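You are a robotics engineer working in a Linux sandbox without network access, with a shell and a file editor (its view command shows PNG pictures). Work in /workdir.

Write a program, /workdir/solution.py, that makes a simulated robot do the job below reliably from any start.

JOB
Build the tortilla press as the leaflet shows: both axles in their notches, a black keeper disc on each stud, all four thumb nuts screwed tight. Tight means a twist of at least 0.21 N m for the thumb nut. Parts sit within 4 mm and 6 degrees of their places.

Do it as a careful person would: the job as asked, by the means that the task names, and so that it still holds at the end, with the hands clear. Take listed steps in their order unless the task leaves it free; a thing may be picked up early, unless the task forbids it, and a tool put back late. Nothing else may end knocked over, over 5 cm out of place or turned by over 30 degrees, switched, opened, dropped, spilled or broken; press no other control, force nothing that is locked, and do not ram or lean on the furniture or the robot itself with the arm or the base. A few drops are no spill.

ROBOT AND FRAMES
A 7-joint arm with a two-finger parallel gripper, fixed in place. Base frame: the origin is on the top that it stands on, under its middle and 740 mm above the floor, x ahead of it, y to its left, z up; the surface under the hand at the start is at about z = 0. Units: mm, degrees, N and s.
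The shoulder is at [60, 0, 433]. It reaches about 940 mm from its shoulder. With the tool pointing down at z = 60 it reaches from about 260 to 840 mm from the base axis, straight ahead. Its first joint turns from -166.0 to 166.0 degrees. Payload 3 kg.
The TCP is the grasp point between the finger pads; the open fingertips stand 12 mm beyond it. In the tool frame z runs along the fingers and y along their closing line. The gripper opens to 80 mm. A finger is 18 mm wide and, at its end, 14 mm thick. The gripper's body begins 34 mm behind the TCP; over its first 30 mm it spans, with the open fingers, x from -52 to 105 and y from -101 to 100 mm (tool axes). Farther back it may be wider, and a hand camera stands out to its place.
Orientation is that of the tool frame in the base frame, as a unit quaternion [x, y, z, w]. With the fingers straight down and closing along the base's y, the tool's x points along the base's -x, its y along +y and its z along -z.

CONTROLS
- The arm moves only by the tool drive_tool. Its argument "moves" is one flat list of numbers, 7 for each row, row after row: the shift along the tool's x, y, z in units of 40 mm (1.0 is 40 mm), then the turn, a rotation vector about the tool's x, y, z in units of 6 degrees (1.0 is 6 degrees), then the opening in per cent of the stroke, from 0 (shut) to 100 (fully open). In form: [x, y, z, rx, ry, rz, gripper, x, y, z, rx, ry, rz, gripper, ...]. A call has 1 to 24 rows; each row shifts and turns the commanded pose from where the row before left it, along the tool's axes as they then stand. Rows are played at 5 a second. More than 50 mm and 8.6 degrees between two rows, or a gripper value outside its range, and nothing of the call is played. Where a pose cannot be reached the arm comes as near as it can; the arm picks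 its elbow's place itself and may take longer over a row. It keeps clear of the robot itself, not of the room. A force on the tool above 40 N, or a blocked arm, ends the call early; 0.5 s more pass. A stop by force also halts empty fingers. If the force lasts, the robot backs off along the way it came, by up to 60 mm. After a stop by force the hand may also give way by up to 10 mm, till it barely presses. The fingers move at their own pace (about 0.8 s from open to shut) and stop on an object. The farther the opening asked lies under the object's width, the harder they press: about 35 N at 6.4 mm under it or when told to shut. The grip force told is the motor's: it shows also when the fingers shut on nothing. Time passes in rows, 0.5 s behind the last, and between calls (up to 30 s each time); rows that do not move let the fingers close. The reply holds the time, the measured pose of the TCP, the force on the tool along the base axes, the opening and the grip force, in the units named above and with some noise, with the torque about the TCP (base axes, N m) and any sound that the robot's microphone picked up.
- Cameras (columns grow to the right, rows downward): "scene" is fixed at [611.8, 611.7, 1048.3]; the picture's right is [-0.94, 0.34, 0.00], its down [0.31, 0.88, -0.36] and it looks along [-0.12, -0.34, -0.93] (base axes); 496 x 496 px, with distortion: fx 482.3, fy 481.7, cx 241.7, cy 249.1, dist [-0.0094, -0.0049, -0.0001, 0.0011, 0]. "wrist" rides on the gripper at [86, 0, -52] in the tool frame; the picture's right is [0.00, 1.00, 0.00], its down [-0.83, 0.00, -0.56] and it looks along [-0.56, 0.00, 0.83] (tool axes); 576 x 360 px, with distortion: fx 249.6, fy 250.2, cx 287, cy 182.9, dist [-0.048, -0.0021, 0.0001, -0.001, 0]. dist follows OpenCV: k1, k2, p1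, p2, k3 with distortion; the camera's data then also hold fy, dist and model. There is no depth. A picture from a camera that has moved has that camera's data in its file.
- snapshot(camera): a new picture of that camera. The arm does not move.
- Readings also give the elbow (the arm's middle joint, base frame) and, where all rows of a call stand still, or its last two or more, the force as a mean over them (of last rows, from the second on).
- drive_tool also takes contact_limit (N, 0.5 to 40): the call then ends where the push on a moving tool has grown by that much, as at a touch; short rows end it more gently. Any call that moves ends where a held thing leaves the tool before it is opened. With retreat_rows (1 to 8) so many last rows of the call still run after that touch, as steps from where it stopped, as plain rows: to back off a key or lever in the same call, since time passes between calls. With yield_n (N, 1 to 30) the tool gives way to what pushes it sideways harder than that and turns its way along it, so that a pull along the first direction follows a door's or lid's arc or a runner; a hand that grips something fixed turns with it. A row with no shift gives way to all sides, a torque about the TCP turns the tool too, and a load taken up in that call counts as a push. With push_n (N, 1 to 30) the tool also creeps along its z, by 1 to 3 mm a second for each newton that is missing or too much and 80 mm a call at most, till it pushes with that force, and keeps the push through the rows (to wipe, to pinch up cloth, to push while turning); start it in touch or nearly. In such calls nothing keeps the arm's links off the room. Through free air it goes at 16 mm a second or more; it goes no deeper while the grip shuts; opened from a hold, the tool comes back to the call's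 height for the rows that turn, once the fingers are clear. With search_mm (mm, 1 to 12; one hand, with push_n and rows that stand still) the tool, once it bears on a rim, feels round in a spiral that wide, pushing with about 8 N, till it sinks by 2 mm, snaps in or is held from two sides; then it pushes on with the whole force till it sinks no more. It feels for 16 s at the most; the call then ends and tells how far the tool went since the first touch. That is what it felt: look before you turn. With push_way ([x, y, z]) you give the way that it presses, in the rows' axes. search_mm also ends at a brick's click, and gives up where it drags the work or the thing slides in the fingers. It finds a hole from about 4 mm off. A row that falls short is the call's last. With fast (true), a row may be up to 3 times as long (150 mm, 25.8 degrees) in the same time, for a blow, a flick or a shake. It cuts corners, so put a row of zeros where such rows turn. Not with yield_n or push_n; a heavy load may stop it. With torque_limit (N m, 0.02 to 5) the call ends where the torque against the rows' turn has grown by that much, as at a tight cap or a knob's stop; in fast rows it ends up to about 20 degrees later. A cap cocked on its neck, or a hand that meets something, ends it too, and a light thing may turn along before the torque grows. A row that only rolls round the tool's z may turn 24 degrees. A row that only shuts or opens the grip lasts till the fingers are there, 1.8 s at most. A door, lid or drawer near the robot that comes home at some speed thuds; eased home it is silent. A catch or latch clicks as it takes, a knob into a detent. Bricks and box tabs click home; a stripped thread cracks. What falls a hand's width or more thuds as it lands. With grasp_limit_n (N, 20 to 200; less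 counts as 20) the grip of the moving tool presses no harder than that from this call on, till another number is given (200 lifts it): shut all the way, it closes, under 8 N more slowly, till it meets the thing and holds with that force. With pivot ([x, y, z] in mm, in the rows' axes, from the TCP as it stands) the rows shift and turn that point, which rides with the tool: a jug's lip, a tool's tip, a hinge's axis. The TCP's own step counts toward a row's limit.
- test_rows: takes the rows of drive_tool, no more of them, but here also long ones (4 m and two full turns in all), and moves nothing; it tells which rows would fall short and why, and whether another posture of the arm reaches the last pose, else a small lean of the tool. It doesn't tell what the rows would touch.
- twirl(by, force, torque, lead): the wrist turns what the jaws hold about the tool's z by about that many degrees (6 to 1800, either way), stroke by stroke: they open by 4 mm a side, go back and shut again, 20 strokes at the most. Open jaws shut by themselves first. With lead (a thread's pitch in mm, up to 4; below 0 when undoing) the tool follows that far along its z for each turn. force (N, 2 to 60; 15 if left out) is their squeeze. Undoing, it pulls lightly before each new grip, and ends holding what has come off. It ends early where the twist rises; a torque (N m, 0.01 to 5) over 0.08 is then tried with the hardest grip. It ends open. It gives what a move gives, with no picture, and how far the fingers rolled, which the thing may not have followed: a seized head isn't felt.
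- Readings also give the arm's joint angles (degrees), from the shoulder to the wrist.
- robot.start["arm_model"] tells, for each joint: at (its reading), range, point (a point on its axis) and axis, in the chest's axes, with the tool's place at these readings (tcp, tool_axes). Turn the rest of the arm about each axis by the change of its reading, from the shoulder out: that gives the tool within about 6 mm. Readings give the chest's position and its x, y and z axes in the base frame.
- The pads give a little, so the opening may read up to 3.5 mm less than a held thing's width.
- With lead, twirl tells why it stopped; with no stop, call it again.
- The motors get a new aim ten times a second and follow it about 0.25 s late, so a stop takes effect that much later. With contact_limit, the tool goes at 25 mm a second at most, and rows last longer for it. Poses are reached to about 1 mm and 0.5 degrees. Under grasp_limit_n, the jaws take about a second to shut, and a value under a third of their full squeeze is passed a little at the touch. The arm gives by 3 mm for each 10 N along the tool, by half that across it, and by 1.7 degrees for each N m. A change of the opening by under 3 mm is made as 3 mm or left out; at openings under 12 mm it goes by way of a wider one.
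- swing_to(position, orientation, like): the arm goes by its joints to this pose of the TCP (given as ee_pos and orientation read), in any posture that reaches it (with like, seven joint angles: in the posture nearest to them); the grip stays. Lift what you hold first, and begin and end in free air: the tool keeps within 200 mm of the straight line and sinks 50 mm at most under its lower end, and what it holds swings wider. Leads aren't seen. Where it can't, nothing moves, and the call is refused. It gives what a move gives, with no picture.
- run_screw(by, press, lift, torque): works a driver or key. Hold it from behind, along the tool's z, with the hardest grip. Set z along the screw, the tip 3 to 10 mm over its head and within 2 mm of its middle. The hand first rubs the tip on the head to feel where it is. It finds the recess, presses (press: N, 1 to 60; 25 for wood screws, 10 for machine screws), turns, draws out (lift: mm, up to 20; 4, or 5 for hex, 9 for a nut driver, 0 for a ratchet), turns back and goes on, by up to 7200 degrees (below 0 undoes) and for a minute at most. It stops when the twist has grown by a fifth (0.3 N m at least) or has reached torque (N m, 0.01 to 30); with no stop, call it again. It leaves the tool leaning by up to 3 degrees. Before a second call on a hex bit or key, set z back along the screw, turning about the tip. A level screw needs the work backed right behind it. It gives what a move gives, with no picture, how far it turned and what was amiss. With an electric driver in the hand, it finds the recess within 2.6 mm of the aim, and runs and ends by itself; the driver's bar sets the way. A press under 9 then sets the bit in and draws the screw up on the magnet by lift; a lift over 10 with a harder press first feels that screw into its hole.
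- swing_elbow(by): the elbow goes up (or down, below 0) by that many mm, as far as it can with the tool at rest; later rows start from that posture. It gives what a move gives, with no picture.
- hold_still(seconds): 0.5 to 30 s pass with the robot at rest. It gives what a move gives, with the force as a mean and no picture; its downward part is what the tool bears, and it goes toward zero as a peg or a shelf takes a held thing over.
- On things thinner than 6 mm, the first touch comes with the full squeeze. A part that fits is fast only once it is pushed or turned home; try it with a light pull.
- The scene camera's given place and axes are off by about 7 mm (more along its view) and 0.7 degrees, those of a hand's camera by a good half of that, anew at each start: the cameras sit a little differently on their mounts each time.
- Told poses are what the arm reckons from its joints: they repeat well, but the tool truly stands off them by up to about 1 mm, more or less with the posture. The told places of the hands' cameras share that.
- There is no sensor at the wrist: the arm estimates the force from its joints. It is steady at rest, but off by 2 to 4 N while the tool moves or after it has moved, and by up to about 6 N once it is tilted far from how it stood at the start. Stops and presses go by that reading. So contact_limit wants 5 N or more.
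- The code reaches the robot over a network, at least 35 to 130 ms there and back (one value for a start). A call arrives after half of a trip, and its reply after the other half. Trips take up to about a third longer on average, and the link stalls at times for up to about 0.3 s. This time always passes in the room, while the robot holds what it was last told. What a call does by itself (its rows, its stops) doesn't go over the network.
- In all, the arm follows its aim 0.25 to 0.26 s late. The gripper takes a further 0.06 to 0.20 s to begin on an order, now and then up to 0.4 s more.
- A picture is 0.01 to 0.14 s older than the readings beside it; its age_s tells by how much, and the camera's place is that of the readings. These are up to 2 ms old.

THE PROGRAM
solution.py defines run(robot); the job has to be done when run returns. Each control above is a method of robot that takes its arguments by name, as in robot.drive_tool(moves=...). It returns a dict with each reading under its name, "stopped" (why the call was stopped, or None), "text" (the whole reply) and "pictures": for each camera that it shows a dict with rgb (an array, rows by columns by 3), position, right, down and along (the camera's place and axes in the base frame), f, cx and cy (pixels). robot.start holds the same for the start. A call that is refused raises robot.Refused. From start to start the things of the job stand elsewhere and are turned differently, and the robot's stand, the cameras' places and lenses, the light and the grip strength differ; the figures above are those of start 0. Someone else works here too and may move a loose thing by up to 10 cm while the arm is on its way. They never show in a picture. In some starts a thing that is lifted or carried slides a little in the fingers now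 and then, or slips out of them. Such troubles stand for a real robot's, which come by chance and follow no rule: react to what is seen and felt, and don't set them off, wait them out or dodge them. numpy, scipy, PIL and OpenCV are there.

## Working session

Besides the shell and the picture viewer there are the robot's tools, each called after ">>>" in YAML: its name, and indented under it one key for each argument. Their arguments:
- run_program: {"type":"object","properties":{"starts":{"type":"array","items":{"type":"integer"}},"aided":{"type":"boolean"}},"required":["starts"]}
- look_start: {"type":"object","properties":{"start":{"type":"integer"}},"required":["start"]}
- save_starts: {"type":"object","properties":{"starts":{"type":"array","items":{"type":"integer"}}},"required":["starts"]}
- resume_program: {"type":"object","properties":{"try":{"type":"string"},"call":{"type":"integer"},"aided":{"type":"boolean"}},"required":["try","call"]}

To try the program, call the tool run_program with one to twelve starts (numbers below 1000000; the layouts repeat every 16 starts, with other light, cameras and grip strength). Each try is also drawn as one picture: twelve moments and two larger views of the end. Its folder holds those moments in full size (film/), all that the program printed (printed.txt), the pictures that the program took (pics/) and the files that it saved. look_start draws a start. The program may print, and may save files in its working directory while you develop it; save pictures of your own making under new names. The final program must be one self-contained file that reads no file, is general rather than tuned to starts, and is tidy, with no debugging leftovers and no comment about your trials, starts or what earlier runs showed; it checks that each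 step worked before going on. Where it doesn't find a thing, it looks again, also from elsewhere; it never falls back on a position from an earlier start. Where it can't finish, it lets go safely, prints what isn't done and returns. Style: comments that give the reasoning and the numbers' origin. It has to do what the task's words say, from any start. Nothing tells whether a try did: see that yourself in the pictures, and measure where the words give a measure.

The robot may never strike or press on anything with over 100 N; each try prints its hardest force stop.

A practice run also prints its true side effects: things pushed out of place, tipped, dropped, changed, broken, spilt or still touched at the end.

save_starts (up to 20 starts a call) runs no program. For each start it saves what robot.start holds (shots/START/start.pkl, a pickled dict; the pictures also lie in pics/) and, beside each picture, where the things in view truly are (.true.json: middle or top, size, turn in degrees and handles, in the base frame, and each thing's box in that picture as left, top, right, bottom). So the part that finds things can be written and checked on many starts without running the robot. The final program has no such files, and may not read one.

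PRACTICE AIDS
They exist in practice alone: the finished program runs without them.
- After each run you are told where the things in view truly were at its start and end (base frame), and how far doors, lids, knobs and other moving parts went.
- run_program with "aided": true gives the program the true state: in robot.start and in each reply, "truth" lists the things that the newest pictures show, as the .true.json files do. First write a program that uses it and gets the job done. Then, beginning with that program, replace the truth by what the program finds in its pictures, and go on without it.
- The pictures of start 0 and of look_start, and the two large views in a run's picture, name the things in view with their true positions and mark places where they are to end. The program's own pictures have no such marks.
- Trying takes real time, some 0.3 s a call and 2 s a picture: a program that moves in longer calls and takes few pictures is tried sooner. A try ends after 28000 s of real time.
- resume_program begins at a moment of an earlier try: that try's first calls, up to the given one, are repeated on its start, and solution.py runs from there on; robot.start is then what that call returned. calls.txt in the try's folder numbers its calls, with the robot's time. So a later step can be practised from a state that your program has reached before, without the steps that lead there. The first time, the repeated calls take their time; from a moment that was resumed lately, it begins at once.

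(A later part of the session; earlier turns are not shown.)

```bash
cd /workdir/dev; cat p4_job.py
```

```text
# -------------------------------------------------------------------------------------- the job

PARTS = {"plate": 1, "yoke": 1, "lever": 1, "post": 2, "disc": 4, "nut": 4}
WIDTH = {"yoke": 36., "plate": 26., "post": 32., "lever": 25., "disc": 40., "nut": 30.}
KEY_POINTS = {"yoke": [(0, -66, 0), (0, 66, 0)], "plate": [(-86, -53, 22), (-86, 53, 22)],
              "post": [(0, 7, 0), (0, 7, 64)], "lever": [(96, -31, 11), (96, 31, 11)],
              "disc": [(0, 0, 0)], "nut": [(0, 0, 0)]}
PITCH = 1.25   # of an M8 thread
SNUG = .25     # N m: over the 0.21 asked for, and within what even a weak grip passes on
CLUTCH = 36.   # N: with this squeeze the pads slip on a nut at about 0.4 N m
AWKWARD = 30.  # the cost of a grasp from which on a detour is worth its while
HOOK_GAP = 38  # the bar takes up 32 mm between fingers slanted by 25 degrees
SLIDING = np.array([1, 0, 1, 0, 1, 0])   # the tool's axes along and about which a part can slip on flat pads
SURE = .55     # a true fit scores 0.7 and more, clutter under 0.45


class Place:
    """Where a part belongs, in the base's frame, and how far above that it first meets anything."""

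    def __init__(self, kind, name, x, y, z, entry, yaws=(0,)):
        self.kind, self.name, self.entry = kind, name, entry
        self.seated = 9 if kind == "nut" else 1.5   # a nut slides on only as far as the stud's plain tip
        self.poses = [flat(x, y, z, yaw) for yaw in yaws]
        # For a fit: a round part is bound to its stud, which makes its height tell from one picture.
        self.spread = np.array([.5, .5, 5, 2, 2, 1] if SHAPES[kind].drum else [3.] * 6)
        self.thing, self.rise = None, 0.   # the part that was put there, and how far above its seat
        self.sits = self.done = False

    def holds(self, seen):
        """Whether a part, as seen, is well within the 4 mm and 6 degrees that are allowed."""
        off = untwist(inv(self.thing.pose) @ seen.pose)
        return norm(off[:3]) < 3.2 and norm(off[3:]) < 5


def places():
    """The leaflet's steps 2 to 7. The posts' notches face each other; the lever lies on the bar."""
    studs = [(stud, f"{'tall' if stud in TALL_STUDS else 'short'} stud {i % 2 + 1}", z)
             for i, (stud, z) in enumerate(zip(SHORT_STUDS + TALL_STUDS, (62, 62, 96, 96)))]
    round_ = range(0, 360, 15)
    return ([Place("yoke", "hinge yoke", -104, 0, BASE_TOP, 47, (0, 180)),
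             Place("plate", "top plate", -18, 0, BASE_TOP, 14),
             Place("post", "lever post 1", 104, -37, 32, 85, (180,)),
             Place("post", "lever post 2", 104, 37, 32, 85),
             Place("lever", "press lever", 8, 0, 80, 16)]
            + [Place("disc", f"keeper disc on {name}", *stud, z, STUD_TOP[stud] - z, round_)
               for stud, name, z in studs]
            + [Place("nut", f"thumb nut on {name}", *stud, z + 9, STUD_TOP[stud] - z - 9, round_)
               for stud, name, z in studs])


class Grasp:
    """A way to hold a part. `pose` is the tool's in the part's frame once the pads lie flat on it.

    For reach or room the tool may come slanted across the closing line, or swivelled round its
    own z: the pads then square the part up.
    """

    def __init__(self, pose, width, cost, slant=0, swivel=0):
        self.pose, self.width, self.slant = pose, width, abs(slant)
        self.coming = pose @ twist([0, 0, 0, slant, 0, swivel])
        askew = np.radians(np.hypot(slant, swivel))
        self.span = (width + 19 * np.sin(askew)) / np.cos(askew)   # between pads some 19 mm across
        self.cost = cost + abs(slant) / 2 + abs(swivel) / 2


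def pinch(x, y, z, yaw, tip):
    """The tool at a point of a part, tipped about its closing line, which keeps the pads flat."""
    return flat(x, y, z, yaw) @ DOWN @ twist([0, 0, 0, 0, tip, 0])


def grasps(kind):
    """From above, for a part that stands upright."""
    # A spot is x, y, the TCP's height, the fingertips' least height, the tool's yaw, width, cost.
    slants = swivels = (0,)
    if kind == "yoke":      # on a block, across it or along it; the bridge between them is too low
        spots = [(0, y, 18, 1.2, yaw, 36, abs(y) / 20) for y in (-66, -44, 44, 66, -74, 74) for yaw in (90, -90)]
        spots += [(0, y, 18, 10, yaw, 52.6, 6) for y in (-57.5, 57.5) for yaw in (0, 180)]
        slants = range(-20, 21, 10)
    elif kind == "plate":   # on the bar, near the centre of mass
        spots = [(8, y, 34.5, 21.5, yaw, 26, abs(y) / 2.5) for y in (-24, -12, 0, 12, 24) for yaw in (90, -90)]
        slants = range(-25, 26, 5)
    elif kind == "post":    # high up, so that the stud comes through below the hand's body
        spots = [(0, 2, 57, 0, yaw, 32, 0) for yaw in (90, -90)] + [(0, 0, 57, 0, yaw, 46, 3) for yaw in (0, 180)]
        slants, swivels = range(-20, 21, 5), range(-30, 31, 10)
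    elif kind == "lever":   # with one end under the camera, which tells where it is in the fingers
        spots = [(x, 0, 14, 1.2, yaw, 25, cost) for x, yaw, cost in ((30, 180, 0), (-30, 0, 5), (-50, 0, 8))]
    else:                   # as deep as may be, or shallow enough to stay over a tray's rim
        depths = {"disc": ((1.2, 0), (3.5, 8), (5.7, 20)), "nut": ((2.5, 0), (6, 3), (10, 15))}[kind]
        spots = [(0, 0, 0, tips, yaw, WIDTH[kind], cost) for yaw in range(0, 360, 15) for tips, cost in depths]
    for (x, y, z, tips, yaw, width, cost), tip, slant, swivel in itertools.product(spots, range(-40, 41, 10), slants, swivels):
        if width < 40 or np.hypot(slant, swivel) < 6:   # held the long way, a part would stay wedged askew
            lowest = (FINGERTIP * np.cos(np.radians(tip)) + 9 * np.sin(np.radians(abs(tip)))
                      + (width / 2 + 14) * np.sin(np.radians(abs(slant))))
            yield Grasp(pinch(x, y, max(z, tips + lowest), yaw, tip), width,
                        cost + abs(tip) / (2 if SHAPES[kind].drum else 4), slant, swivel)


def rescues(kind):
    """From any side, and shallow ones too, for a part that has toppled or lies in a tight place."""
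    # A spot is x, y, z, the tool's yaw, width, cost.
    if kind == "post":
        heights = (7, 19, 32, 45, 57)
        spots = [(0, y, z, 90, 32, abs(y) / 4) for y in (0, -16, 16) for z in heights]
        spots += [(x, 0, z, 0, 46, 1 + abs(x) / 3) for x in (0, -11, 11) for z in heights]
    elif kind == "yoke":
        spots = [(x, y, z, 0, 52.6, abs(x) / 3) for x in (0, -12, 12) for y in (-57.5, 57.5) for z in (18, 24)]
        spots += [(0, y, z, 90, 36, abs(z - 13) / 3) for y in (-76, -58, -40, 40, 58, 76) for z in (13, 5, 21)]
    elif kind == "lever":
        spots = [(x, 0, z, 0, 25, abs(x) / 10 + abs(z - 11) / 3) for x in range(-95, 80, 24) for z in (11, 3, 19)]
    elif kind == "plate":
        spots = [(8, y, 37, 90, 26, abs(y) / 2.5) for y in (-36, -18, 0, 18, 36)]
    else:
        height = SHAPES[kind].drum[1]
        spots = [(0, 0, z, yaw, WIDTH[kind], abs(z - height / 2) / 2)
                 for z in (height / 2, height + 4) for yaw in range(0, 180, 15)]
    part = Thing(kind, flat(z=500))   # high over the table, so that only the part itself is in the way
    for (x, y, z, yaw, width, cost), side, tip in itertools.product(spots, (0, 180), range(-175, 180, 10)):
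        for slant in (0, -20, 20) if width < 40 and kind != "nut" else (0,):
            grasp = Grasp(pinch(x, y, z, yaw + side, tip), width, 10 + cost, slant)
            if body_at(round(grasp.span + 8)).clearance(part.pose @ grasp.coming, [part]) > 1.5:
                yield grasp


def hooks():
    """The fingers astride the plate's bar, slanted, and so deep that the lower one just meets the plate."""
    fingers = box_edges(hand_boxes(HOOK_GAP)[[0, 2]])
    for y, yaw, tip, slant in itertools.product((-24, -12, 0, 12, 24), (90, -90), range(-40, 41, 10), range(-30, 31, 5)):
        tool = pinch(8, y, 33, yaw, tip) @ twist([0, 0, 0, slant, 0, 0])
        back = (apply(tool, fingers)[:, 2].min() - 19.5) / tool[2, 2]
        yield Grasp(tool @ flat(z=-back), HOOK_GAP - 10, abs(y) / 2.5 + abs(tip) / 4 + abs(slant) / 2)


@functools.lru_cache(None)
def ways_to_hold(kind, all_round):
    """The best first."""
    return sorted([*grasps(kind), *(rescues(kind) if all_round else ())], key=lambda grasp: grasp.cost)


class Plan:
    def __init__(self, cost, thing, grasp, opening, target=None):
        self.cost, self.thing, self.grasp, self.opening, self.target = cost, thing, grasp, opening, target

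    def tool(self):
        return self.thing.pose @ self.grasp.coming


def crowding(clearance):
    """The cost of coming near things: none from 14 mm on."""
    return max(0., 14 - clearance) ** 2 / 10


def leaning(tool):
    """The cost of a hand that leans far: the arm tells forces badly then."""
    return max(0., tilt_of(tool) - 45) / 2


def awry(pose):
    """The cost of setting a part down on an edge; far more on a side, which only leads to another try."""
    return tilt_of(pose) / (4 if pose[2, 2] > .5 else 1)


def uprights(thing):
    """A toppled part may be set on an edge, if it settles on its foot from there."""
    leans = {"post": (15,), "yoke": (20, 35), "disc": (20, 40), "nut": (20, 35)}.get(thing.kind, ()) if thing.witnesses else ()
    return FACES[:1] + [twist([0, 0, 0, 0, side * lean, 0]) for lean in leans for side in (-1, 1)]


def flanks(thing):
    return [face for face in RESTS[thing.kind] if thing.witnesses and abs(face[2, 2]) < .5 and not thing.shape.drum]


class Job:
    def __init__(self, robot):
        self.robot, self.arm = robot, Arm(robot)
        self.stand = Thing("stand", np.eye(4))
        self.base = self.leaflet = None
        self.trays, self.loose = [], []
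        self.failed = []   # poses of the tool at which a grasp went wrong
        self.palette = {kind: [] for kind in PARTS}   # the parts' colours in today's light
        self.places = places()
        self.random = np.random.default_rng(0)

    # ---- what is known

    def built(self):
        return [place.thing for place in self.places if place.thing]

    def things(self, but=None):
        known = [self.stand, self.base, self.leaflet] + self.trays + self.loose + self.built()
        return [thing for thing in known if thing and thing is not but]

    def missing(self, kind):
        return PARTS[kind] - sum(thing.kind == kind for thing in self.loose + self.built() + [self.arm.held] if thing)

    def move_base(self, pose):
        for thing in self.built():
            thing.pose = pose @ inv(self.base.pose) @ thing.pose
        self.base.pose = pose

    def bench(self):
        """The corners of the stretch of table that is known to be there: what the trays and the base stand on."""
        corners = np.vstack([thing.corners().reshape(-1, 3) for thing in self.trays + [self.base]])
        return cv2.convexHull(corners[:, :2].astype(np.float32))[:, 0]

    def floor(self, points, things=()):
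        """The height of the table or the tray, or of these things, under each point."""
        heights = np.zeros(len(points))
        for tray in self.trays:
            heights[(abs(apply(inv(tray.pose), points)[:, :2]) < [150, 160]).all(1)] = TRAY_FLOOR
        for thing in things:
            local = apply(inv(thing.pose), points)[:, :2]
            for low, high in thing.shape.boxes:
                if (high - low)[:2].min() > 20:   # nothing comes to rest on a stud or an axle
                    under = ((local > low[:2]) & (local < high[:2])).all(1)
                    heights[under] = np.maximum(heights[under], thing.position[2] + high[2])
        return heights

    def refit(self, thing, views):
        """Fit a loose part as lying flat, or as tipped (on a tray's rim) where that is clearly better."""
        others, reaches = self.things(thing), (9, 6, 4, 3, 2, 1.5)
        if thing.witnesses:   # one picture does not tell all of a free pose, but the score is the new pictures' alone
            fit(thing, thing.witnesses + views, FREE, others, reaches[1:])
            return fit(thing, views, np.full(6, .2), others, (2, 1.5))
        level = Thing(thing.kind, flat(*thing.position[:2], self.floor(thing.position[None], [self.base] + self.built())[0], yaw_of(thing.pose)))
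        fit(level, views, LYING, others, reaches)
        fit(thing, views, ASKEW, others, reaches)
        foot = apply(thing.pose, box_edges(thing.shape.boxes))
        propped = tilt_of(thing.pose) > 5 and min(other.distance(foot).min() for other in others) < 2
        sunk = (self.floor(foot) - foot[:, 2]).max() > 3
        if sunk or thing.score < level.score + (.03 if propped else .25):
            thing.pose, thing.score = level.pose, level.score

    def plausible(self, thing, views):
        """A candidate has to be within reach, seen sharply enough, and must not stand in something known."""
        if thing.kind == "lever" and not np.any([view.sees(apply(thing.pose, thing.shape.face * 1.2)) for view in views], 0).all():
            return False   # it takes both ends to tell which has the axle
        middle = apply(thing.pose, thing.shape.boxes.mean(1))
        grain = min(view.grain(thing.position) for view in views)
        return (150 < polar(thing.position)[0] < 1000 and grain < (2.6 if thing.shape.drum else 6)
                and (middle[:, 2] > self.floor(middle, [self.base]) - 2).all()   # it may well stand round a stud
                and all(other.distance(middle).min() > 3 for other in self.things(self.base) if other.kind != "tray"))

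    def discover(self, views, low, high):
        """Search a patch of the table for the parts that are not accounted for."""
        survey = Survey(views, low, high, self.things())
        for kind in PARTS:
            for thing in survey.find(kind, self.missing(kind) + 4) if self.missing(kind) > 0 else ():
                near = survey.best_views(thing)
                if thing.score > SURE - .2 and near and self.floor(thing.position[None], [self.base])[0] <= TRAY_FLOOR:
                    self.refit(thing, near)
                    if self.missing(kind) > 0 and thing.score > SURE and self.plausible(thing, near):
                        self.palette[kind] += [view.colours(thing, self.things()) for view in near]
                        self.loose.append(thing)
                        survey.others.append(thing)
                        survey.layers.clear()

    def hunt(self, views, centre, expected=None):
        """The same round a place where a part fell: it may lean on something, or have toppled."""
        for kind in PARTS:
            if self.missing(kind) > 0 and self.palette[kind]:
                props = [self.base] + self.built() + self.loose
                hunt = Hunt(kind, self.palette[kind], views, centre, self.things(), lambda points: self.floor(points, props))
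                found = hunt.find(self.random, [expected.pose] if expected and expected.kind == kind else [])
                found = [thing for thing in found if thing.score > SURE - .1 and self.plausible(thing, views)]
                print('  hunt', kind, centre.round().tolist(), [(apply(t.pose, middle_of(t.shape)).round().tolist(), t.pose[2, :3].round(2).tolist(), round(t.score, 2), round(t.shown), round(float(t.like), 2)) for t in found[:3]])  #D
                if found:
                    self.adopt(found[0], views)

    def adopt(self, thing, views):
        """Take note of a part that was found after a fall. It may even have dropped right into a place."""
        for place in self.places:
            for pose in place.poses if place.kind == thing.kind and not place.thing else ():
                off = untwist(inv(self.base.pose @ pose) @ thing.pose)
                if norm(off[:2]) < 3 and off[2] < place.seated + 2 and norm(off[3:]) < 9:
                    place.thing, place.rise = Thing(thing.kind, self.base.pose @ pose), max(0., off[2])
                    return
        self.loose.append(thing)
        level = copy.copy(thing)
        self.refit(level, views)
        if thing.pose[2, 2] > np.cos(np.radians(6)) and abs(level.position - thing.position).max() < 2.5:
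            thing.pose = level.pose
        else:
            thing.witnesses = views

    def observe(self, view, centre):
        """Bring the loose parts round a place up to date: someone may have moved them."""
        for thing in list(self.loose):
            top = apply(thing.pose, thing.shape.point[thing.shape.search])
            others = self.things(thing)
            if view.sees(top, others).mean() > .6 and view.grain(top).min() < 1.3:
                self.refit(thing, [view])
                if thing.score < (.35 if thing.witnesses else SURE):   # a toppled part shows few edges
                    self.loose.remove(thing)
        self.discover([view], centre[:2] - 200, centre[:2] + 200)

    # ---- looking round

    def view_from(self, target, z, roll, tip=0):
        """A wrist picture of the target, from the TCP height z, with the tool at this roll."""
        tool = tool_at(*polar(target), z, roll) @ twist([0, 0, 0, 0, tip, 0])
        ray = tool[:3, :3] @ CAMERA[:3, :3] @ [0, -.15, 1]  # a little above the picture's middle: no fingers
        eye = apply(tool, CAMERA[:3, 3])
        tool[:2, 3] += (target - eye - ray * (target[2] - eye[2]) / ray[2])[:2]
        tool, body = self.arm.within_reach(tool), self.arm.body()
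        while tool[2, 3] < SAFE_Z and not (body.clearance(tool, self.things()) > 20
                                           and self.arm.reaches(tool, self.things())):
            tool = self.arm.within_reach(raised(tool, 25))
        self.arm.travel(tool, self.things())
        return self.arm.look()

    def views_round(self, spot):
        """Three pictures of a place from well apart, never quite the same. Near the robot the camera has to look inward."""
        rolls = (100, 185, -100) if polar(spot)[0] < 330 else (0, 110, -100 if polar(spot)[0] > 650 else 185)
        return [self.view_from(spot * [1, 1, 0], 210, roll + self.random.uniform(-4, 10), self.random.uniform(-10, 10))
                for roll in rolls]

    def search(self, around):
        """Look for the parts that are not accounted for, outward from some places.

        The hand keeps to the known stretch of table: a wall may stand anywhere beyond it.
        """
        bench = self.bench()
        spots = [apply(self.base.pose, np.array([x, y, 0.])) for x, y in itertools.product(range(-800, 801, 160), repeat=2)]
        spots = [spot for spot in spots if cv2.pointPolygonTest(bench, spot[:2].tolist(), True) > -130
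                 and 180 < polar(spot)[0] < 950
                 and all(thing.distance(spot[None] + [0, 0, 70])[0] > 0 for thing in (self.stand, self.leaflet))]
        spots.sort(key=lambda spot: norm(spot - around, axis=1).min())
        # From a second side, what was hidden or glaring shows. Near the robot the camera has to look inward.
        views = []
        for spot, side in [(spot, side) for group in (around, spots) for side in (0, 1) for spot in group]:
            if not any(self.missing(kind) for kind in PARTS):
                return
            views.append(self.view_from(spot, 200, 100 if side else 180 if polar(spot)[0] < 330 else 0))
            self.observe(views[-1], spot)
            if side and self.arm.drops:   # what fell may have rolled away, or knocked something over
                self.hunt(sorted((view for view in views if view.sees(spot[None])[0]), key=lambda view: view.grain(spot))[:3], spot)
            print('  searched', spot.round().tolist(), side, {k: self.missing(k) for k in PARTS if self.missing(k)})  #D

    def scene_view(self):
        return View(self.robot.snapshot(camera="scene")["pictures"]["scene"])

    def find_base(self):
        """The scene camera says where to look; the wrist camera has to confirm it."""
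        scene = self.scene_view()
        middle = scene.eye - scene.pose[:3, 2] * scene.eye[2] / scene.pose[2, 2]
        survey = Survey([scene], middle[:2] - 600, middle[:2] + 600, [self.stand])
        spots = [thing.position for thing in survey.find("base", 6, 0., (8, 5, 3, 2, 1.5))[:2]]
        spots += [middle] + [middle + 250 * heading(a) for a in range(0, 360, 90)]
        for spot in spots:
            view = self.view_from(spot, SAFE_Z, 0)
            found = Survey([view], spot[:2] - 300, spot[:2] + 300, [self.stand]).find("base", 3, 0., (6, 4, 3, 2, 1.5))
            if found and found[0].score > SURE:
                self.base = found[0]
                return view
        raise Trouble("the press base was not found")

    def find_leaflet(self, views):
        """Any long edge is a candidate, so many are tried, and the best has to fit very well."""
        centre = self.base.position
        for angle in range(0, 450, 90):
            found = Survey(views, centre[:2] - 600, centre[:2] + 600, self.things()).find("leaflet", 40, 0., (8, 5, 3, 2, 1.5))
            if found and found[0].score > .8:
                self.leaflet = found[0]
                return
            views = views[:4] + [self.view_from(centre + 250 * heading(angle), SAFE_Z, roll) for roll in (0, 150)]
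        raise Trouble("the leaflet was not found, so the arm can't be kept clear of it")

    def calibrate(self, views):
        """Fit the base and the camera's mount together. The table is at z = 0 to about 1 mm."""
        self.base.pose = flat(*self.base.position[:2], 0, yaw_of(self.base.pose))
        self.arm.mount = fit(self.base, views, np.array([20, 20, .2, .02, .02, 20]), (),
                             (6, 5, 4, 3, 2, 1.5, 1.5), mount=self.arm.mount)

    def survey(self):
        arm = self.arm
        arm.fingers(80)
        arm.line(arm.within_reach(raised(arm.pose, max(0, SAFE_Z - arm.pose[2, 3]))))
        view = self.find_base()
        centre = self.base.position.copy()
        views = [view] + [self.view_from(centre, SAFE_Z, roll) for roll in (90, 180, -90)]
        self.calibrate(views)
        self.find_leaflet(views)
        # Nearer and tipped views tell the mount's shift from its turn.
        views += [self.view_from(centre + [0, 0, BASE_TOP], 190, roll, tip)
                  for roll, tip in ((-90, 0), (0, 20), (90, -15), (180, 10))]
        self.calibrate(views)
        around = Survey(views, centre[:2] - 600, centre[:2] + 600, self.things())
        for tray in around.find("tray", 5, 0., (6, 4, 3, 2, 1.5)):
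            if tray.score > SURE and all(norm(tray.position - other.position) > 200 + 80 * (other.kind == "tray")
                                         for other in self.trays + [self.base]):
                self.trays.append(tray)
        for tray in sorted(self.trays, key=lambda tray: polar(tray.position)[0]):
            near = [self.view_from(tray.position, 300, roll) for roll in (90, 0)]
            fit(tray, near, LEVEL, self.things(tray))
            views += near
        self.trays = [tray for tray in self.trays if tray.score > SURE]
        self.discover(views, self.bench().min(0) - 150, self.bench().max(0) + 150)
        self.search(np.array([thing.position * [1, 1, 0] for thing in self.trays + [self.base]]))
```

```bash
cd /workdir/dev; sed -n 1,300p p5_pick.py
```

```text
    # ---- choosing a grasp

    def goal_cost(self, goal, width, entry):
        """What speaks against letting go of a part with the tool at this pose; infinite if it can't be."""
        things = self.things()
        if not all(self.arm.reaches(T, things) for T in (goal, raised(goal, entry + 25))):
            return np.inf
        body = body_at(round(width + 6))
        tips = apply(goal, body.points[body.points[:, 2] > 0])
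        clearance = body.clearance(goal, things) if (tips[:, 2] > self.floor(tips) - 2).all() else -1
        return np.inf if clearance < 0 else crowding(clearance) / 2 + abs(roll_of(goal) - 45) / 100 + leaning(goal)

    def room_for(self, thing, grasp, opening):
        """The clearance with which the open fingers come down for this grasp."""
        tool, others, body = thing.pose @ grasp.coming, self.things(thing), body_at(opening)
        tips = apply(tool, body.points[body.points[:, 2] > 0])
        sunk = (self.floor(tips) - tips[:, 2]).max() + .2
        if sunk > 0:
            return -sunk
        clearance = body.clearance(tool, others)
        return clearance if clearance < -2 else min(clearance, *(body.clearance(tool @ flat(z=-back), others) for back in (12, 30)))

    def pick_cost(self, thing, grasp):
        """The cost of this grasp as the part lies, and the opening to come with (or None)."""
        tool, others, best = thing.pose @ grasp.coming, self.things(thing), (np.inf, None)
        for play, cost in ((10, 0), (6, 4)) if tool[2, 2] < STEEP else ():
            clearance = self.room_for(thing, grasp, round(grasp.span + play))
            if clearance >= .5 and cost + crowding(clearance) < best[0]:
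                best = cost + crowding(clearance), round(grasp.span + play)
            if not -2 < clearance < 8:   # a narrower opening would make no difference
                break
        if best[1] is None or not all(self.arm.reaches(T, others) for T in (tool, raised(tool, 25))):
            return np.inf, None
        before = self.arm.within_reach(tool @ flat(z=-75))
        if not self.arm.reaches(before) or body_at(best[1]).clearance(before, others) < .5:
            return np.inf, None
        return best[0] + leaning(tool) + 15 * sum(norm(untwist(inv(failed) @ tool)) < 12 for failed in self.failed), best[1]

    def plan(self, thing, targets, entry=0, limit=np.inf, all_round=False):
        """The best way to take the thing to one of the target poses; None if all cost more than the limit."""
        best, goals, ups = None, {}, np.array([target[2, :3] for target in targets]).reshape(-1, 3)
        for grasp in ways_to_hold(thing.kind, all_round or bool(thing.witnesses)):
            if grasp.cost >= limit:
                break
            steep = ups @ grasp.pose[:3, 2] < STEEP
            cost, opening = self.pick_cost(thing, grasp) if steep.any() else (np.inf, None)
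            for target in itertools.compress(targets, steep):
                least = cost + grasp.cost + awry(target)
                if least < limit:
                    key = ((target @ grasp.pose).round(1) + 0.).tobytes()
                    if key not in goals:
                        goals[key] = self.goal_cost(target @ grasp.pose, grasp.width, entry)
                    if least + goals[key] < limit:
                        limit = least + goals[key]
                        best = Plan(limit, thing, grasp, opening, target)
        return best

    def plan_for(self, things, place):
        """The best way to bring any of the things to the place, or None."""
        best, targets = None, [self.base.pose @ pose for pose in place.poses]
        for thing in things:
            best = self.plan(thing, targets, place.entry, best.cost if best else np.inf) or best
        return best

    def plan_aside(self, thing, limit=np.inf):
        """The best way to put the thing down upright on a free spot, or None.

        The hand turns a part by 90 degrees at most. One that it can't right in one go is first
        laid on a side from which it can.
        """
        spots = self.free_spots(thing, uprights(thing))
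        best = self.plan(thing, spots, limit=limit) or self.plan(thing, spots, limit=limit, all_round=True)
        if best or not thing.witnesses or limit < np.inf:
            return best
        later, sides = copy.copy(self), self.free_spots(thing, flanks(thing))
        later.loose = [other for other in self.loose if other is not thing]
        for _ in range(12):
            first = self.plan(thing, sides)
            if not first:
                break
            halfway = Thing(thing.kind, first.target)
            second = later.plan(halfway, later.free_spots(halfway, uprights(thing)), all_round=True)
            if second and (not best or first.cost + second.cost < best.cost):
                best, first.cost = first, first.cost + second.cost
                if second.cost < AWKWARD:
                    break
            sides = [side for side in sides if side is not first.target]
        return best

    def free_spots(self, thing, turns=FACES[:1]):
        """Poses at which a part may be set aside: the roomiest on the stretch of table that is known."""
        bench, others, cell = self.bench(), self.things(thing), 8.
        x, y = np.meshgrid(*map(np.arange, bench.min(0), bench.max(0), (cell, cell)))
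        spots = np.c_[x.ravel(), y.ravel(), np.zeros(x.size)]
        spots[:, 2] = self.floor(spots)
        gaps = np.array([other.distance(spots + [0, 0, 4]) for other in others]
                        + [[cv2.pointPolygonTest(bench, spot, True) for spot in spots[:, :2].tolist()]])
        # Low things need only leave room for the fingers, high ones for the hand's body as well.
        needs = np.array([50 * (other.corners()[..., 2].max() > 40) for other in others] + [0])
        gap, room = (a.min(0).reshape(x.shape).astype(np.float32) for a in (gaps, gaps - needs[:, None]))
        remote = np.maximum(abs(norm(spots[:, :2] - SHOULDER[:2], axis=1) - 500) - 170, 0)   # near a limit of reach
        poses = []
        for turn, yaw in itertools.product(turns, range(0, 360, 45)):
            turn = flat(yaw=yaw) @ turn @ pose_of(-middle_of(thing.shape))
            corners, foot = Thing(thing.kind, turn).corners().reshape(-1, 3), np.zeros((35, 35), np.uint8)
            cv2.fillConvexPoly(foot, cv2.convexHull((corners[:, :2] / cell + 17).round().astype(np.int32)), 1)
            least_gap, least_room = (cv2.erode(a, foot, borderType=cv2.BORDER_CONSTANT, borderValue=0).ravel() for a in (gap, room))
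            worth = np.where(least_gap > 8, np.minimum(least_room, 45) - remote / 2, -np.inf)
            for _ in range(3):
                if worth.max() > -np.inf:
                    spot = spots[worth.argmax()]
                    poses.append(flat(*spot) @ raised(turn, -corners[:, 2].min()))
                    worth[norm(spots - spot, axis=1) < 80] = -np.inf
        return poses

    # ---- taking a part

    def come_down(self, plan):
        """Look at the part from near by and bring the fingers down to it. Returns whether they got there."""
        arm, thing, grasp = self.arm, plan.thing, plan.grasp
        print('  plan %s cost %.1f open %d' % (thing.kind, plan.cost, plan.opening), untwist(grasp.pose @ inv(DOWN)).round().tolist(), untwist(inv(grasp.pose) @ grasp.coming)[3:].round().tolist(), 'tilt %.0f' % tilt_of(plan.tool()))  #D
        self.failed.append(plan.tool())   # until it has worked, so that a next try takes another grasp
        arm.opening = plan.opening
        arm.travel(arm.within_reach(plan.tool() @ flat(z=-75)), self.things())
        views = [arm.look()]
        moved = (Fell if thing.witnesses else Moved)(f"the {thing.kind} is not where it was", thing.position)
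        self.observe(views[0], thing.position)
        if thing not in self.loose or norm(thing.position - moved.where) > 8:
            raise moved
        if self.room_for(thing, grasp, plan.opening) < -1:   # the hand's model is that much on the safe side
            raise Trouble(f"from near by, the {thing.kind} calls for another grasp")
        depth = min(55, thing.corners()[..., 2].max() - plan.tool()[2, 3] + FINGERTIP + 8)
        arm.line(plan.tool() @ flat(z=-depth), 8, 1, contact_limit=12)
        views.append(arm.look())
        self.refit(thing, views)
        last = Thing(thing.kind, thing.pose)   # the earlier picture alone would vouch for a part that has gone since
        fit(last, views[1:], np.ones(6), self.things(thing), (2, 1.5))
        print('  take', thing.position.round(1).tolist(), round(yaw_of(thing.pose), 1), 'score %.2f last %.2f' % (thing.score, last.score), 'tilt %.1f' % tilt_of(thing.pose))  #D
        if last.score < .35:
            self.loose.remove(thing)
            arm.line(arm.pose @ flat(z=-30))
            raise moved
        arm.settle(plan.tool() @ flat(z=-depth), within=.7)
        arm.line(plan.tool(), 3, 1, contact_limit=8)
        return untwist(inv(plan.tool()) @ arm.pose)[2] > -2.5

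    def take(self, plan):
        arm, thing, grasp = self.arm, plan.thing, plan.grasp
        there = self.come_down(plan)
        if there:
            arm.fingers(0)
        print('  gap', arm.gap, arm.reply['gripper_force'], untwist(inv(plan.tool()) @ arm.pose).round(1).tolist())  #D
        if not there or not grasp.width - 4.5 < arm.gap < grasp.span + 2:
            arm.fingers(plan.opening)
            arm.line(plan.tool() @ flat(z=-55), 8)
            if arm.drops:   # it may lie otherwise than it seemed
                self.loose.remove(thing)
            raise Fell(f"the fingers did not get round the {thing.kind}", thing.position)
        self.failed.pop()
        self.loose.remove(thing)
        arm.held, arm.squared = thing, inv(grasp.pose)
        arm.grip = inv(twist(untwist(inv(plan.tool()) @ arm.pose) * SLIDING)) @ arm.squared
        # Straight up, till it is off the stud or out from between what it lay against.
        body, things = arm.body(), self.things()
        lift = next((h for h in range(25, 100, 5) if body.clearance(raised(arm.pose, h), things) > 2), 100)
        arm.line(arm.within_reach(raised(arm.pose, lift)) if lift > 25 else raised(arm.pose, lift), 6, 1, contact_limit=25)

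    def draw_near(self, plate):
        """Far out, the hand comes at the bar too slanted to pinch it; but it can hook it and draw the plate nearer."""
        arm, others, inward = self.arm, self.things(plate), -heading(polar(plate.position)[1])
        way = inward + plate.pose[:3, 0] * np.sign(plate.pose[:3, 0] @ inward) * [1, 1, 0]
        way, points, free = way / norm(way), apply(plate.pose, box_edges(plate.shape.boxes) + [0, 0, 1]), 0
        while free < 70 and all(other.distance(points + (free + 2) * way).min() > 2 for other in others):
            free += 2
        if free < 15 or polar(plate.position)[0] < 700:
            return False
        plans = [Plan(hook.cost + self.pick_cost(plate, hook)[0], plate, hook, HOOK_GAP) for hook in hooks()]
        plan = min(plans, key=lambda plan: plan.cost)
        if plan.cost == np.inf:
            return False
        if self.come_down(plan):
            start = arm.pose
            arm.line(flat(*(free + 2) * way) @ start, 4, 1, contact_limit=15)
            plate.pose = flat(*((arm.pose - start)[:3, 3] @ way - 3) * way) @ plate.pose
            self.failed.pop()
        arm.line(flat(*-2 * way) @ arm.pose @ flat(z=-30), 8)
        return True

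    def measure_grip(self, view):
        """Fit the held part. Flat pads leave it free only to slide on them and to turn about their axis."""
        arm, thing = self.arm, self.arm.held
        square, wedged = np.array([5, .5, 5, 1, 8, 1]), np.array([5, 2, 5, 5, 5, 5])
        near, wide = (4, 3, 2, 1.5, 1.5), (16, 12, 8, 6, 4, 3, 2, 1.5, 1.5)
        expected = twist(untwist(arm.grip @ inv(arm.squared)) * SLIDING) @ arm.squared
        tries = [(expected, square, near), (arm.grip, square, near), (expected, square, wide)]
        tries += [(twist([x, 0, z, 0, turn, 0]) @ expected, square, wide) for turn in (0, 8, -8, 16, -16, 25, -25, 35, -35)
                  for x, z in ((0, 2), (0, 5), (6, 0), (-6, 0))]
        tries += [(twist([0, 0, 0, a, 0, b]) @ expected, wedged, wide) for a, b in itertools.product((0, 6, -6), repeat=2)]
        best = -np.inf
        for k, (grip, spread, reaches) in enumerate(tries):
            rival = Thing(thing.kind, arm.pose @ grip)
            fit(rival, [view], spread, (), reaches, frame=inv(grip))
            # A part turned far round can show much the same outline, so such a fit has to be far better.
            turned = norm(untwist(inv(arm.pose @ arm.grip) @ rival.pose)[3:])
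            merit = rival.score - .012 * max(0, turned - 3) - .1 * (spread is wedged)
            if merit > best + .03:
                best, thing.pose, thing.score = merit, rival.pose, rival.score
            if k > 1 and best > .62:
                break
        print('  grip', untwist(inv(arm.pose) @ thing.pose @ inv(arm.grip)).round(1).tolist(), '%.2f' % thing.score, k, arm.gap)  #D
        if best < .42:
            return False
        arm.grip = inv(arm.pose) @ thing.pose
        if thing.kind == "lever":   # its far end is hidden; the pads tell its heading better than its near end does
            arm.grip = twist(untwist(arm.grip @ inv(arm.squared)) * SLIDING) @ arm.squared
        return True

    # ---- setting it down

    def lower(self, goal, entry):
        """Go straight down till the part bears, slowly where it may meet something. Returns its height."""
        arm = self.arm
        height = arm.pose[2, 3] - goal[2, 3]
        start = raised(arm.pose, -height)
        heights = [height]
        while heights[-1] > -3:
            heights.append(heights[-1] - (3 if 9 < heights[-1] < entry - 5 else .8))
        arm.play([raised(start, h) for h in heights[1:]], contact_limit=6)
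        print('  lowered', untwist(inv(goal) @ arm.pose).round(1).tolist(), 'h %.1f' % (arm.pose[2, 3] - goal[2, 3]), arm.reply['force'])  #D
        return arm.pose[2, 3] - goal[2, 3]

    def let_go(self):
        arm, thing = self.arm, self.arm.held
        thing.pose, arm.held = arm.pose @ arm.grip, None
        arm.fingers(min(80, arm.gap + 8))
        arm.line(arm.pose @ flat(z=-25), 8)
        return thing

    def set_aside(self, target=None):
        """Put the held part down at the target, else where there is most room; it is a loose part again."""
        arm = self.arm
        self.measure_grip(arm.look())

        def cost(spot):
            return self.goal_cost(spot @ inv(arm.grip), arm.gap + 2, 0) + awry(spot)

        if target is None or cost(target) == np.inf:
            target = min(self.free_spots(arm.held, uprights(arm.held) + flanks(arm.held)), key=cost, default=None)
        if target is None:
            raise Trouble(f"there is no room to put the {arm.held.kind} down")
        arm.travel(raised(target @ inv(arm.grip), 40), self.things())
        self.measure_grip(arm.look())   # it may have turned in the fingers as the hand turned
        goal = target @ inv(arm.grip)
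        goal = goal if norm(untwist(inv(goal) @ arm.pose)[3:]) < 10 else raised(arm.pose, -40)
        if not arm.line(raised(goal, 8), 4, contact_limit=8):
            self.lower(goal, 0)
        thing = self.let_go()
        self.loose.append(thing)
        if thing.witnesses:   # see how it has settled
            views = self.views_round(thing.position)
            self.loose.remove(thing)
            self.hunt(views, thing.position, thing)

    def shift(self, plan):
        self.take(plan)
        self.set_aside(plan.target)

    def press(self, but=None):
        """The base with what is built on it, as one thing."""
        press = Thing("base", self.base.pose)
        press.shape = base_shape()
        for thing in self.built():
            if thing is not but:
                press.shape.join(thing.shape, inv(self.base.pose) @ thing.pose)
        return press

    def measure_base(self, view, but=None):
        """The arm is up to 1 mm off its told pose and the base may slide, so it is fitted anew from here."""
        hiding = [thing for thing in (self.arm.held, but) if thing]
        near, wide = self.press(but), self.press(but)
        fit(near, [view], np.array([2, 2, .7, .05, .05, 1]), hiding, (5, 3, 2, 1.5, 1.5))
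        fit(wide, [view], np.array([10, 10, .7, .05, .05, 5]), hiding, (16, 12, 8, 5, 3, 2, 1.5, 1.5))
        if near.shown < 100:   # the plate in the fingers can hide all but a stud, too little to go by
            return True
        seen = wide if wide.score > near.score + .05 else near
        print('  base', untwist(inv(self.base.pose) @ seen.pose).round(1).tolist(), '%.2f %.2f' % (near.score, wide.score))  #D
        if seen.score > .4:
            self.move_base(seen.pose)
        return seen.score > .4

    def refind_base(self):
        """Look for the base from above, where a near look has not shown it."""
        centre = self.base.position
        for roll in (0, 100):
            view = self.view_from(centre, 280, roll)
            survey = Survey([view], centre[:2] - 160, centre[:2] + 160)
            rivals = [self.press() for _ in range(9)]
            for rival, (pose, yaw) in zip(rivals[1:], itertools.product(survey.guesses("base", 0., 4), (0, 180))):
                rival.pose = pose @ flat(yaw=yaw)
```

```bash
cd /workdir/dev; sed -n 300,600p p5_pick.py
```

```text
                rival.pose = pose @ flat(yaw=yaw)
            for rival in rivals:
                fit(rival, [view], LYING, [thing for thing in [self.arm.held] if thing], (8, 5, 3, 2, 1.5))
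            seen = max(rivals, key=lambda rival: rival.score)
            print('  refound', untwist(inv(self.base.pose) @ seen.pose).round(1).tolist(), '%.2f' % seen.score)  #D
            if seen.score > .5:
                return self.move_base(seen.pose)
        raise Trouble("the press base is not to be seen")

    def aim(self, pose):
        return self.base.pose @ pose @ inv(self.arm.grip)

    def line_up(self, place):
        """Carry the held part to just over its place and line it up there. Returns its pose to be."""
        arm, thing = self.arm, self.arm.held
        self.measure_grip(arm.look())
        costs = [self.goal_cost(self.aim(pose), arm.gap + 2, place.entry) for pose in place.poses]
        if min(costs) == np.inf:
            raise Trouble(f"the {thing.kind} is held so that it can't be put in place")
        pose = place.poses[np.argmin(costs)]
        for attempt in range(2):
            arm.travel(raised(self.aim(pose), place.entry + 20), self.things())
            arm.play([arm.pose])
            view = arm.look()
            if not self.measure_grip(view):
                raise Trouble(f"it can't be seen how the {thing.kind} lies in the fingers")
            if self.measure_base(view) or attempt:
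                break
            self.refind_base()
        points = np.array(KEY_POINTS[thing.kind], float)
        for _ in range(4):   # until a last look shows that the part has not slid on the way
            over, before = raised(self.aim(pose), place.entry + 3), apply(arm.grip, points)
            touched = arm.line(over, 4, 1, contact_limit=8) or arm.settle(over, before)
            if touched:
                arm.line(raised(arm.pose, 8), 4)
            self.measure_grip(arm.look())
            if not touched and abs(apply(arm.grip, points) - before).max() < .7:
                break
        return pose

    def rock(self, place, pose, direction, width):
        """Rock a part that sticks under a light push, about the place where its side force would vanish."""
        arm = self.arm
        axis = self.base.pose @ pose @ pose_of(np.mean(KEY_POINTS[place.kind], 0))
        here = flat(*np.array(arm.reply["force"]) * [.2, .2, 0]) @ arm.pose   # the arm gives 0.15 mm/N sideways
        yaw = 2 if place.kind == "post" else .7
        way = [axis @ flat(*width * np.sin(6 * np.pi * t) * heading(direction + 90 * t), yaw * np.sin(2 * np.pi * t))
               @ inv(axis) @ here for t in np.arange(1, 25) / 24]
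        arm.play(way, push_n=4, push_way=(-arm.pose[2, :3]).tolist())

    def insert(self, place):
        """Set the held part into its place and let go. Returns how far above its seat it stands."""
        arm = self.arm
        for _ in range(3):
            pose = self.line_up(place)
            _mark(self)  #D
            goal = self.aim(pose)
            height = self.lower(goal, place.entry)
            if height > place.entry - 1.5:   # on the stud's tip or a notch's edge
                arm.play([arm.pose], push_n=4, search_mm=3, push_way=(-arm.pose[2, :3]).tolist())
                print('  felt', str(arm.reply['stopped'])[:60], untwist(inv(goal) @ arm.pose).round(1).tolist())  #D
            for k, width in enumerate((1.5, 2, 2.5, None) if arm.held.shape.drum else (2.5, 2.5, 2.5, None)):
                height = arm.pose[2, 3] - goal[2, 3]
                if height < place.seated:
                    place.thing = self.let_go()
                    place.thing.pose = self.base.pose @ (place.poses[0] if place.thing.shape.drum else pose)
                    return height
                if width is None or height > place.entry - 1.5:
                    break
                self.rock(place, pose, 70 * k - 45, width)
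                print('  rocked', untwist(inv(goal) @ arm.pose).round(1).tolist(), arm.reply['force'])  #D
            arm.line(raised(arm.pose, place.entry + 15 - height), 4)
        raise Trouble(f"the {place.kind} would not go into its place")

    def inspect(self, place, rise=0.):
        """Look at a built part, from other sides too if need be. Returns it as seen, or None."""
        arm, best = self.arm, None
        arm.line(arm.within_reach(raised(arm.pose, 45)), 20, 1)
        for roll in (None, 0, 120):
            view = arm.look() if roll is None else self.view_from(place.thing.position, 220, roll)
            self.measure_base(view, place.thing)
            for dz in {0., rise, place.entry / 3, place.entry * 2 / 3}:
                seen = Thing(place.kind, raised(place.thing.pose, dz))
                fit(seen, [view], place.spread, self.things(place.thing), (6, 4, 3, 2, 1.5, 1.5))
                if seen.score > (best.score if best else .45) and norm((seen.position - place.thing.position)[:2]) < 6:
                    best = seen
            print('  placed', best and untwist(inv(place.thing.pose) @ best.pose).round(1).tolist(), best and '%.2f' % best.score)  #D
            if best and (place.holds(best) or best.score > .7):
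                break
        return best

    # ---- the nuts

    def over_nut(self, place, rise):
        """Bring the open fingers round a nut that stands this far above its seat."""
        arm = self.arm
        arm.opening = WIDTH["nut"] + 10
        roll = min((0, 40, -40, 80), key=lambda roll: round(self.goal_cost(
            tool_at(*polar(place.thing.position), place.thing.position[2] + 16, roll), 40, 20) / 20, 0))

        def tool():   # the fingertips stay 4 mm above the disc
            return tool_at(*polar(place.thing.position), place.thing.position[2] + rise + 4 + FINGERTIP, roll)

        for attempt in range(2):
            arm.travel(raised(tool(), 45), self.things())
            arm.play([arm.pose])
            if self.measure_base(arm.look(), place.thing if rise else None) or attempt:
                break
            self.refind_base()
        arm.line(raised(tool(), 16), 8, 1)
        arm.settle(raised(tool(), 16))
        if arm.line(tool(), 2, 1, contact_limit=8):
            arm.line(raised(tool(), 30), 8)
            raise Trouble("the fingers did not get round the nut")
        arm.settle(tool())

    def run_down(self, place, rise):
        """Twirl a nut down its thread till the twist rises. Returns whether it did."""
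        arm = self.arm
        self.over_nut(place, rise)
        wrist = arm.reply["joint angles"][6]
        for _ in range(4):   # a call makes about three turns, and the nut needs six or seven
            stopped = arm.note(self.robot.twirl(by=1800, lead=PITCH, torque=SNUG))
            arm.opening = arm.gap
            height = arm.pose[2, 3] - FINGERTIP - 4 - place.thing.position[2]
            print('  twirled h %.1f' % height, stopped, arm.reply.get('fingers rolled'), arm.reply.get('strokes'))  #D
            if stopped:
                break
            arm.line(raised(arm.pose, max(0, 1.5 - height)), 4)   # the hand sinks faster than the nut does
        arm.line(raised(arm.pose, 30), 8)
        back = wrist - arm.reply["joint angles"][6]   # twirling may leave the last joint next to its stop
        arm.play([arm.pose @ flat(yaw=turn) for turn in np.linspace(0, back, int(abs(back) / 20) + 2)[1:]])
        return bool(stopped) and "twist" in stopped

    def tighten(self, place):
        """The arm tells torques only to 0.2 N m, so the pads serve as a slipping clutch instead."""
        arm = self.arm
        self.over_nut(place, 0)
        arm.fingers(0, grasp_limit_n=CLUTCH)
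        if abs(arm.gap - WIDTH["nut"]) < 4:
            start = arm.pose
            stopped = arm.play([start @ flat(yaw=3 * k) for k in range(1, 16)], torque_limit=.6)
            print('  tighten', arm.gap, arm.reply['gripper_force'], arm.reply['ft_torque'][2], 'turned %.0f' % untwist(inv(start) @ arm.pose)[5], stopped)  #D
            place.done = True
        arm.fingers(WIDTH["nut"] + 10, grasp_limit_n=200)
        arm.line(raised(arm.pose, 30), 8)

    # ---- the order of things

    def make_room(self, thing):
        """Set aside a loose part that keeps the fingers off this one. Returns whether there was one."""
        corners = thing.corners().reshape(-1, 3)
        near = sorted((other for other in self.loose if other is not thing), key=lambda other: other.distance(corners).min())
        near = [other for other in near[:4] if other.distance(corners).min() < 100]
        without = copy.copy(self)
        for group in [[other] for other in near] + [near] * (len(near) > 1):
            without.loose = [other for other in self.loose if other not in group]
            plan = without.plan_aside(thing) and next(filter(None, map(self.plan_aside, group)), None)
            if plan:
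                self.shift(plan)
                return True
        return False

    def fetch(self, place):
        """Take a part for this place into the fingers, by way of a better spot if it lies badly."""
        for _ in range(6):
            things = [thing for thing in self.loose if thing.kind == place.kind]
            if not things:
                raise Moved(f"there is no {place.kind} in sight", self.base.position)
            thing = max(things, key=lambda thing: len(thing.witnesses))   # one that has tipped over is seen to first
            plan = None if thing.witnesses else self.plan_for(things, place)
            if place.kind == "plate" and (not plan or plan.grasp.slant > 12) and not thing.witnesses and self.draw_near(thing):
                continue
            cost = plan.cost if plan else np.inf
            detour = cost > AWKWARD and self.plan_aside(thing, cost - 15)
            if detour:
                self.shift(detour)
                continue
            plan = plan or self.plan_for(things, place)
            if plan:
                return self.take(plan)
            if not self.make_room(thing):
                self.loose.remove(thing)   # it may have been seen wrongly
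                raise (Fell if self.arm.drops else Moved)(f"there is no room for the fingers at the {place.kind}", thing.position)
        raise Trouble(f"the {place.kind} could not be brought within good reach")

    def clear_round_press(self):
        """Discs and nuts that the built press would hem in are moved to a free spot beforehand."""
        later = copy.copy(self)
        later.loose, later.places = [thing for thing in self.loose if thing.shape.drum], places()
        for place in later.places[:5]:
            place.thing = Thing(place.kind, self.base.pose @ place.poses[0])
        for thing in later.loose:
            spots = self.free_spots(thing)
            plan = later.plan(thing, spots)
            cost = plan.cost if plan else np.inf
            plan = cost > AWKWARD and thing in self.loose and self.plan(thing, spots, limit=cost - 12)
            if plan:
                print('  early', thing.kind, thing.position.round().tolist(), '%.0f' % cost)  #D
                self.shift(plan)

    def put(self, place):
        self.fetch(place)
        place.rise = self.insert(place)

    def check(self, place):
        """See that a part sits in its place, with a nut run down first; if not, it is a loose part again."""
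        snug = place.kind != "nut" or self.run_down(place, place.rise)
        seen = self.inspect(place, place.rise)
        if seen and place.holds(seen) and snug:
            place.done = place.kind != "nut"
            place.sits = True
        elif seen and place.kind == "nut":
            place.rise = max(0., seen.position[2] - place.thing.position[2])
            raise Trouble("the nut is not down on its disc yet")
        else:
            where, place.thing = place.thing.position, None
            self.loose += [seen] if seen else []
            raise Fell(f"the {place.kind} does not sit in its place", where)

    def persist(self, action, finished, tries=10):
        """Repeat an action till it has worked, looking for parts that were moved or dropped in between."""
        lost = None
        for _ in range(tries):
            _mark(self)  #D
            if finished():
                return
            try:
                if self.arm.held:
                    self.set_aside()
                    self.refind_base()   # the failed try may have pushed it
                if lost and any(self.missing(kind) for kind in PARTS):
                    self.arm.fingers(60)
                    if isinstance(lost, Fell):
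                        self.hunt(self.views_round(lost.where), lost.where)
                    self.search(lost.where[None] * [1, 1, 0])
                lost = None
                action()
            except (Trouble, self.robot.Refused) as trouble:
                print("   ", trouble)
                lost = trouble if isinstance(trouble, Moved) else lost

    def review(self):
        """A last look at the whole press from two sides; a part that is seen out of place is not done."""
        views = []
        for roll in (0, 120):
            views.append(self.view_from(self.base.position + [0, 0, 60], 230, roll))
            self.measure_base(views[-1])
        for place in self.places:
            seen = Thing(place.kind, place.thing.pose)
            fit(seen, views, place.spread, self.things(place.thing), (6, 4, 3, 2, 1.5, 1.5))
            print('  review', place.kind, untwist(inv(place.thing.pose) @ seen.pose).round(1).tolist(), '%.2f' % seen.score)  #D
            place.done &= seen.score < SURE or place.holds(seen)

    def build(self):
        cleared = [1] if self.built() else []  #D
        self.persist(lambda: cleared.append(self.clear_round_press()), lambda: cleared, 4)
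        for place in self.places:
            print(place.name)
            self.persist(lambda: self.check(place) if place.thing else self.put(place), lambda: place.sits, 16)
            if not place.sits:
                raise Trouble(f"the {place.name} could not be put in place")
        for place in self.places:
            self.persist(lambda: self.tighten(place), lambda: place.done, 4)
        self.review()

    def withdraw(self):
        """Put down whatever is held, if need be just where it is, and take the hand clear."""
        arm = self.arm
        self.persist(lambda: None, lambda: not arm.held, 3)
        if arm.held:
            arm.line(raised(arm.pose, -arm.pose[2, 3]), 4, contact_limit=6)
            self.let_go()
        arm.line(arm.within_reach(raised(arm.pose, 40)), 8, contact_limit=15)
        arm.travel(arm.within_reach(raised(arm.pose, max(0, 280 - arm.pose[2, 3]))), self.things())
```

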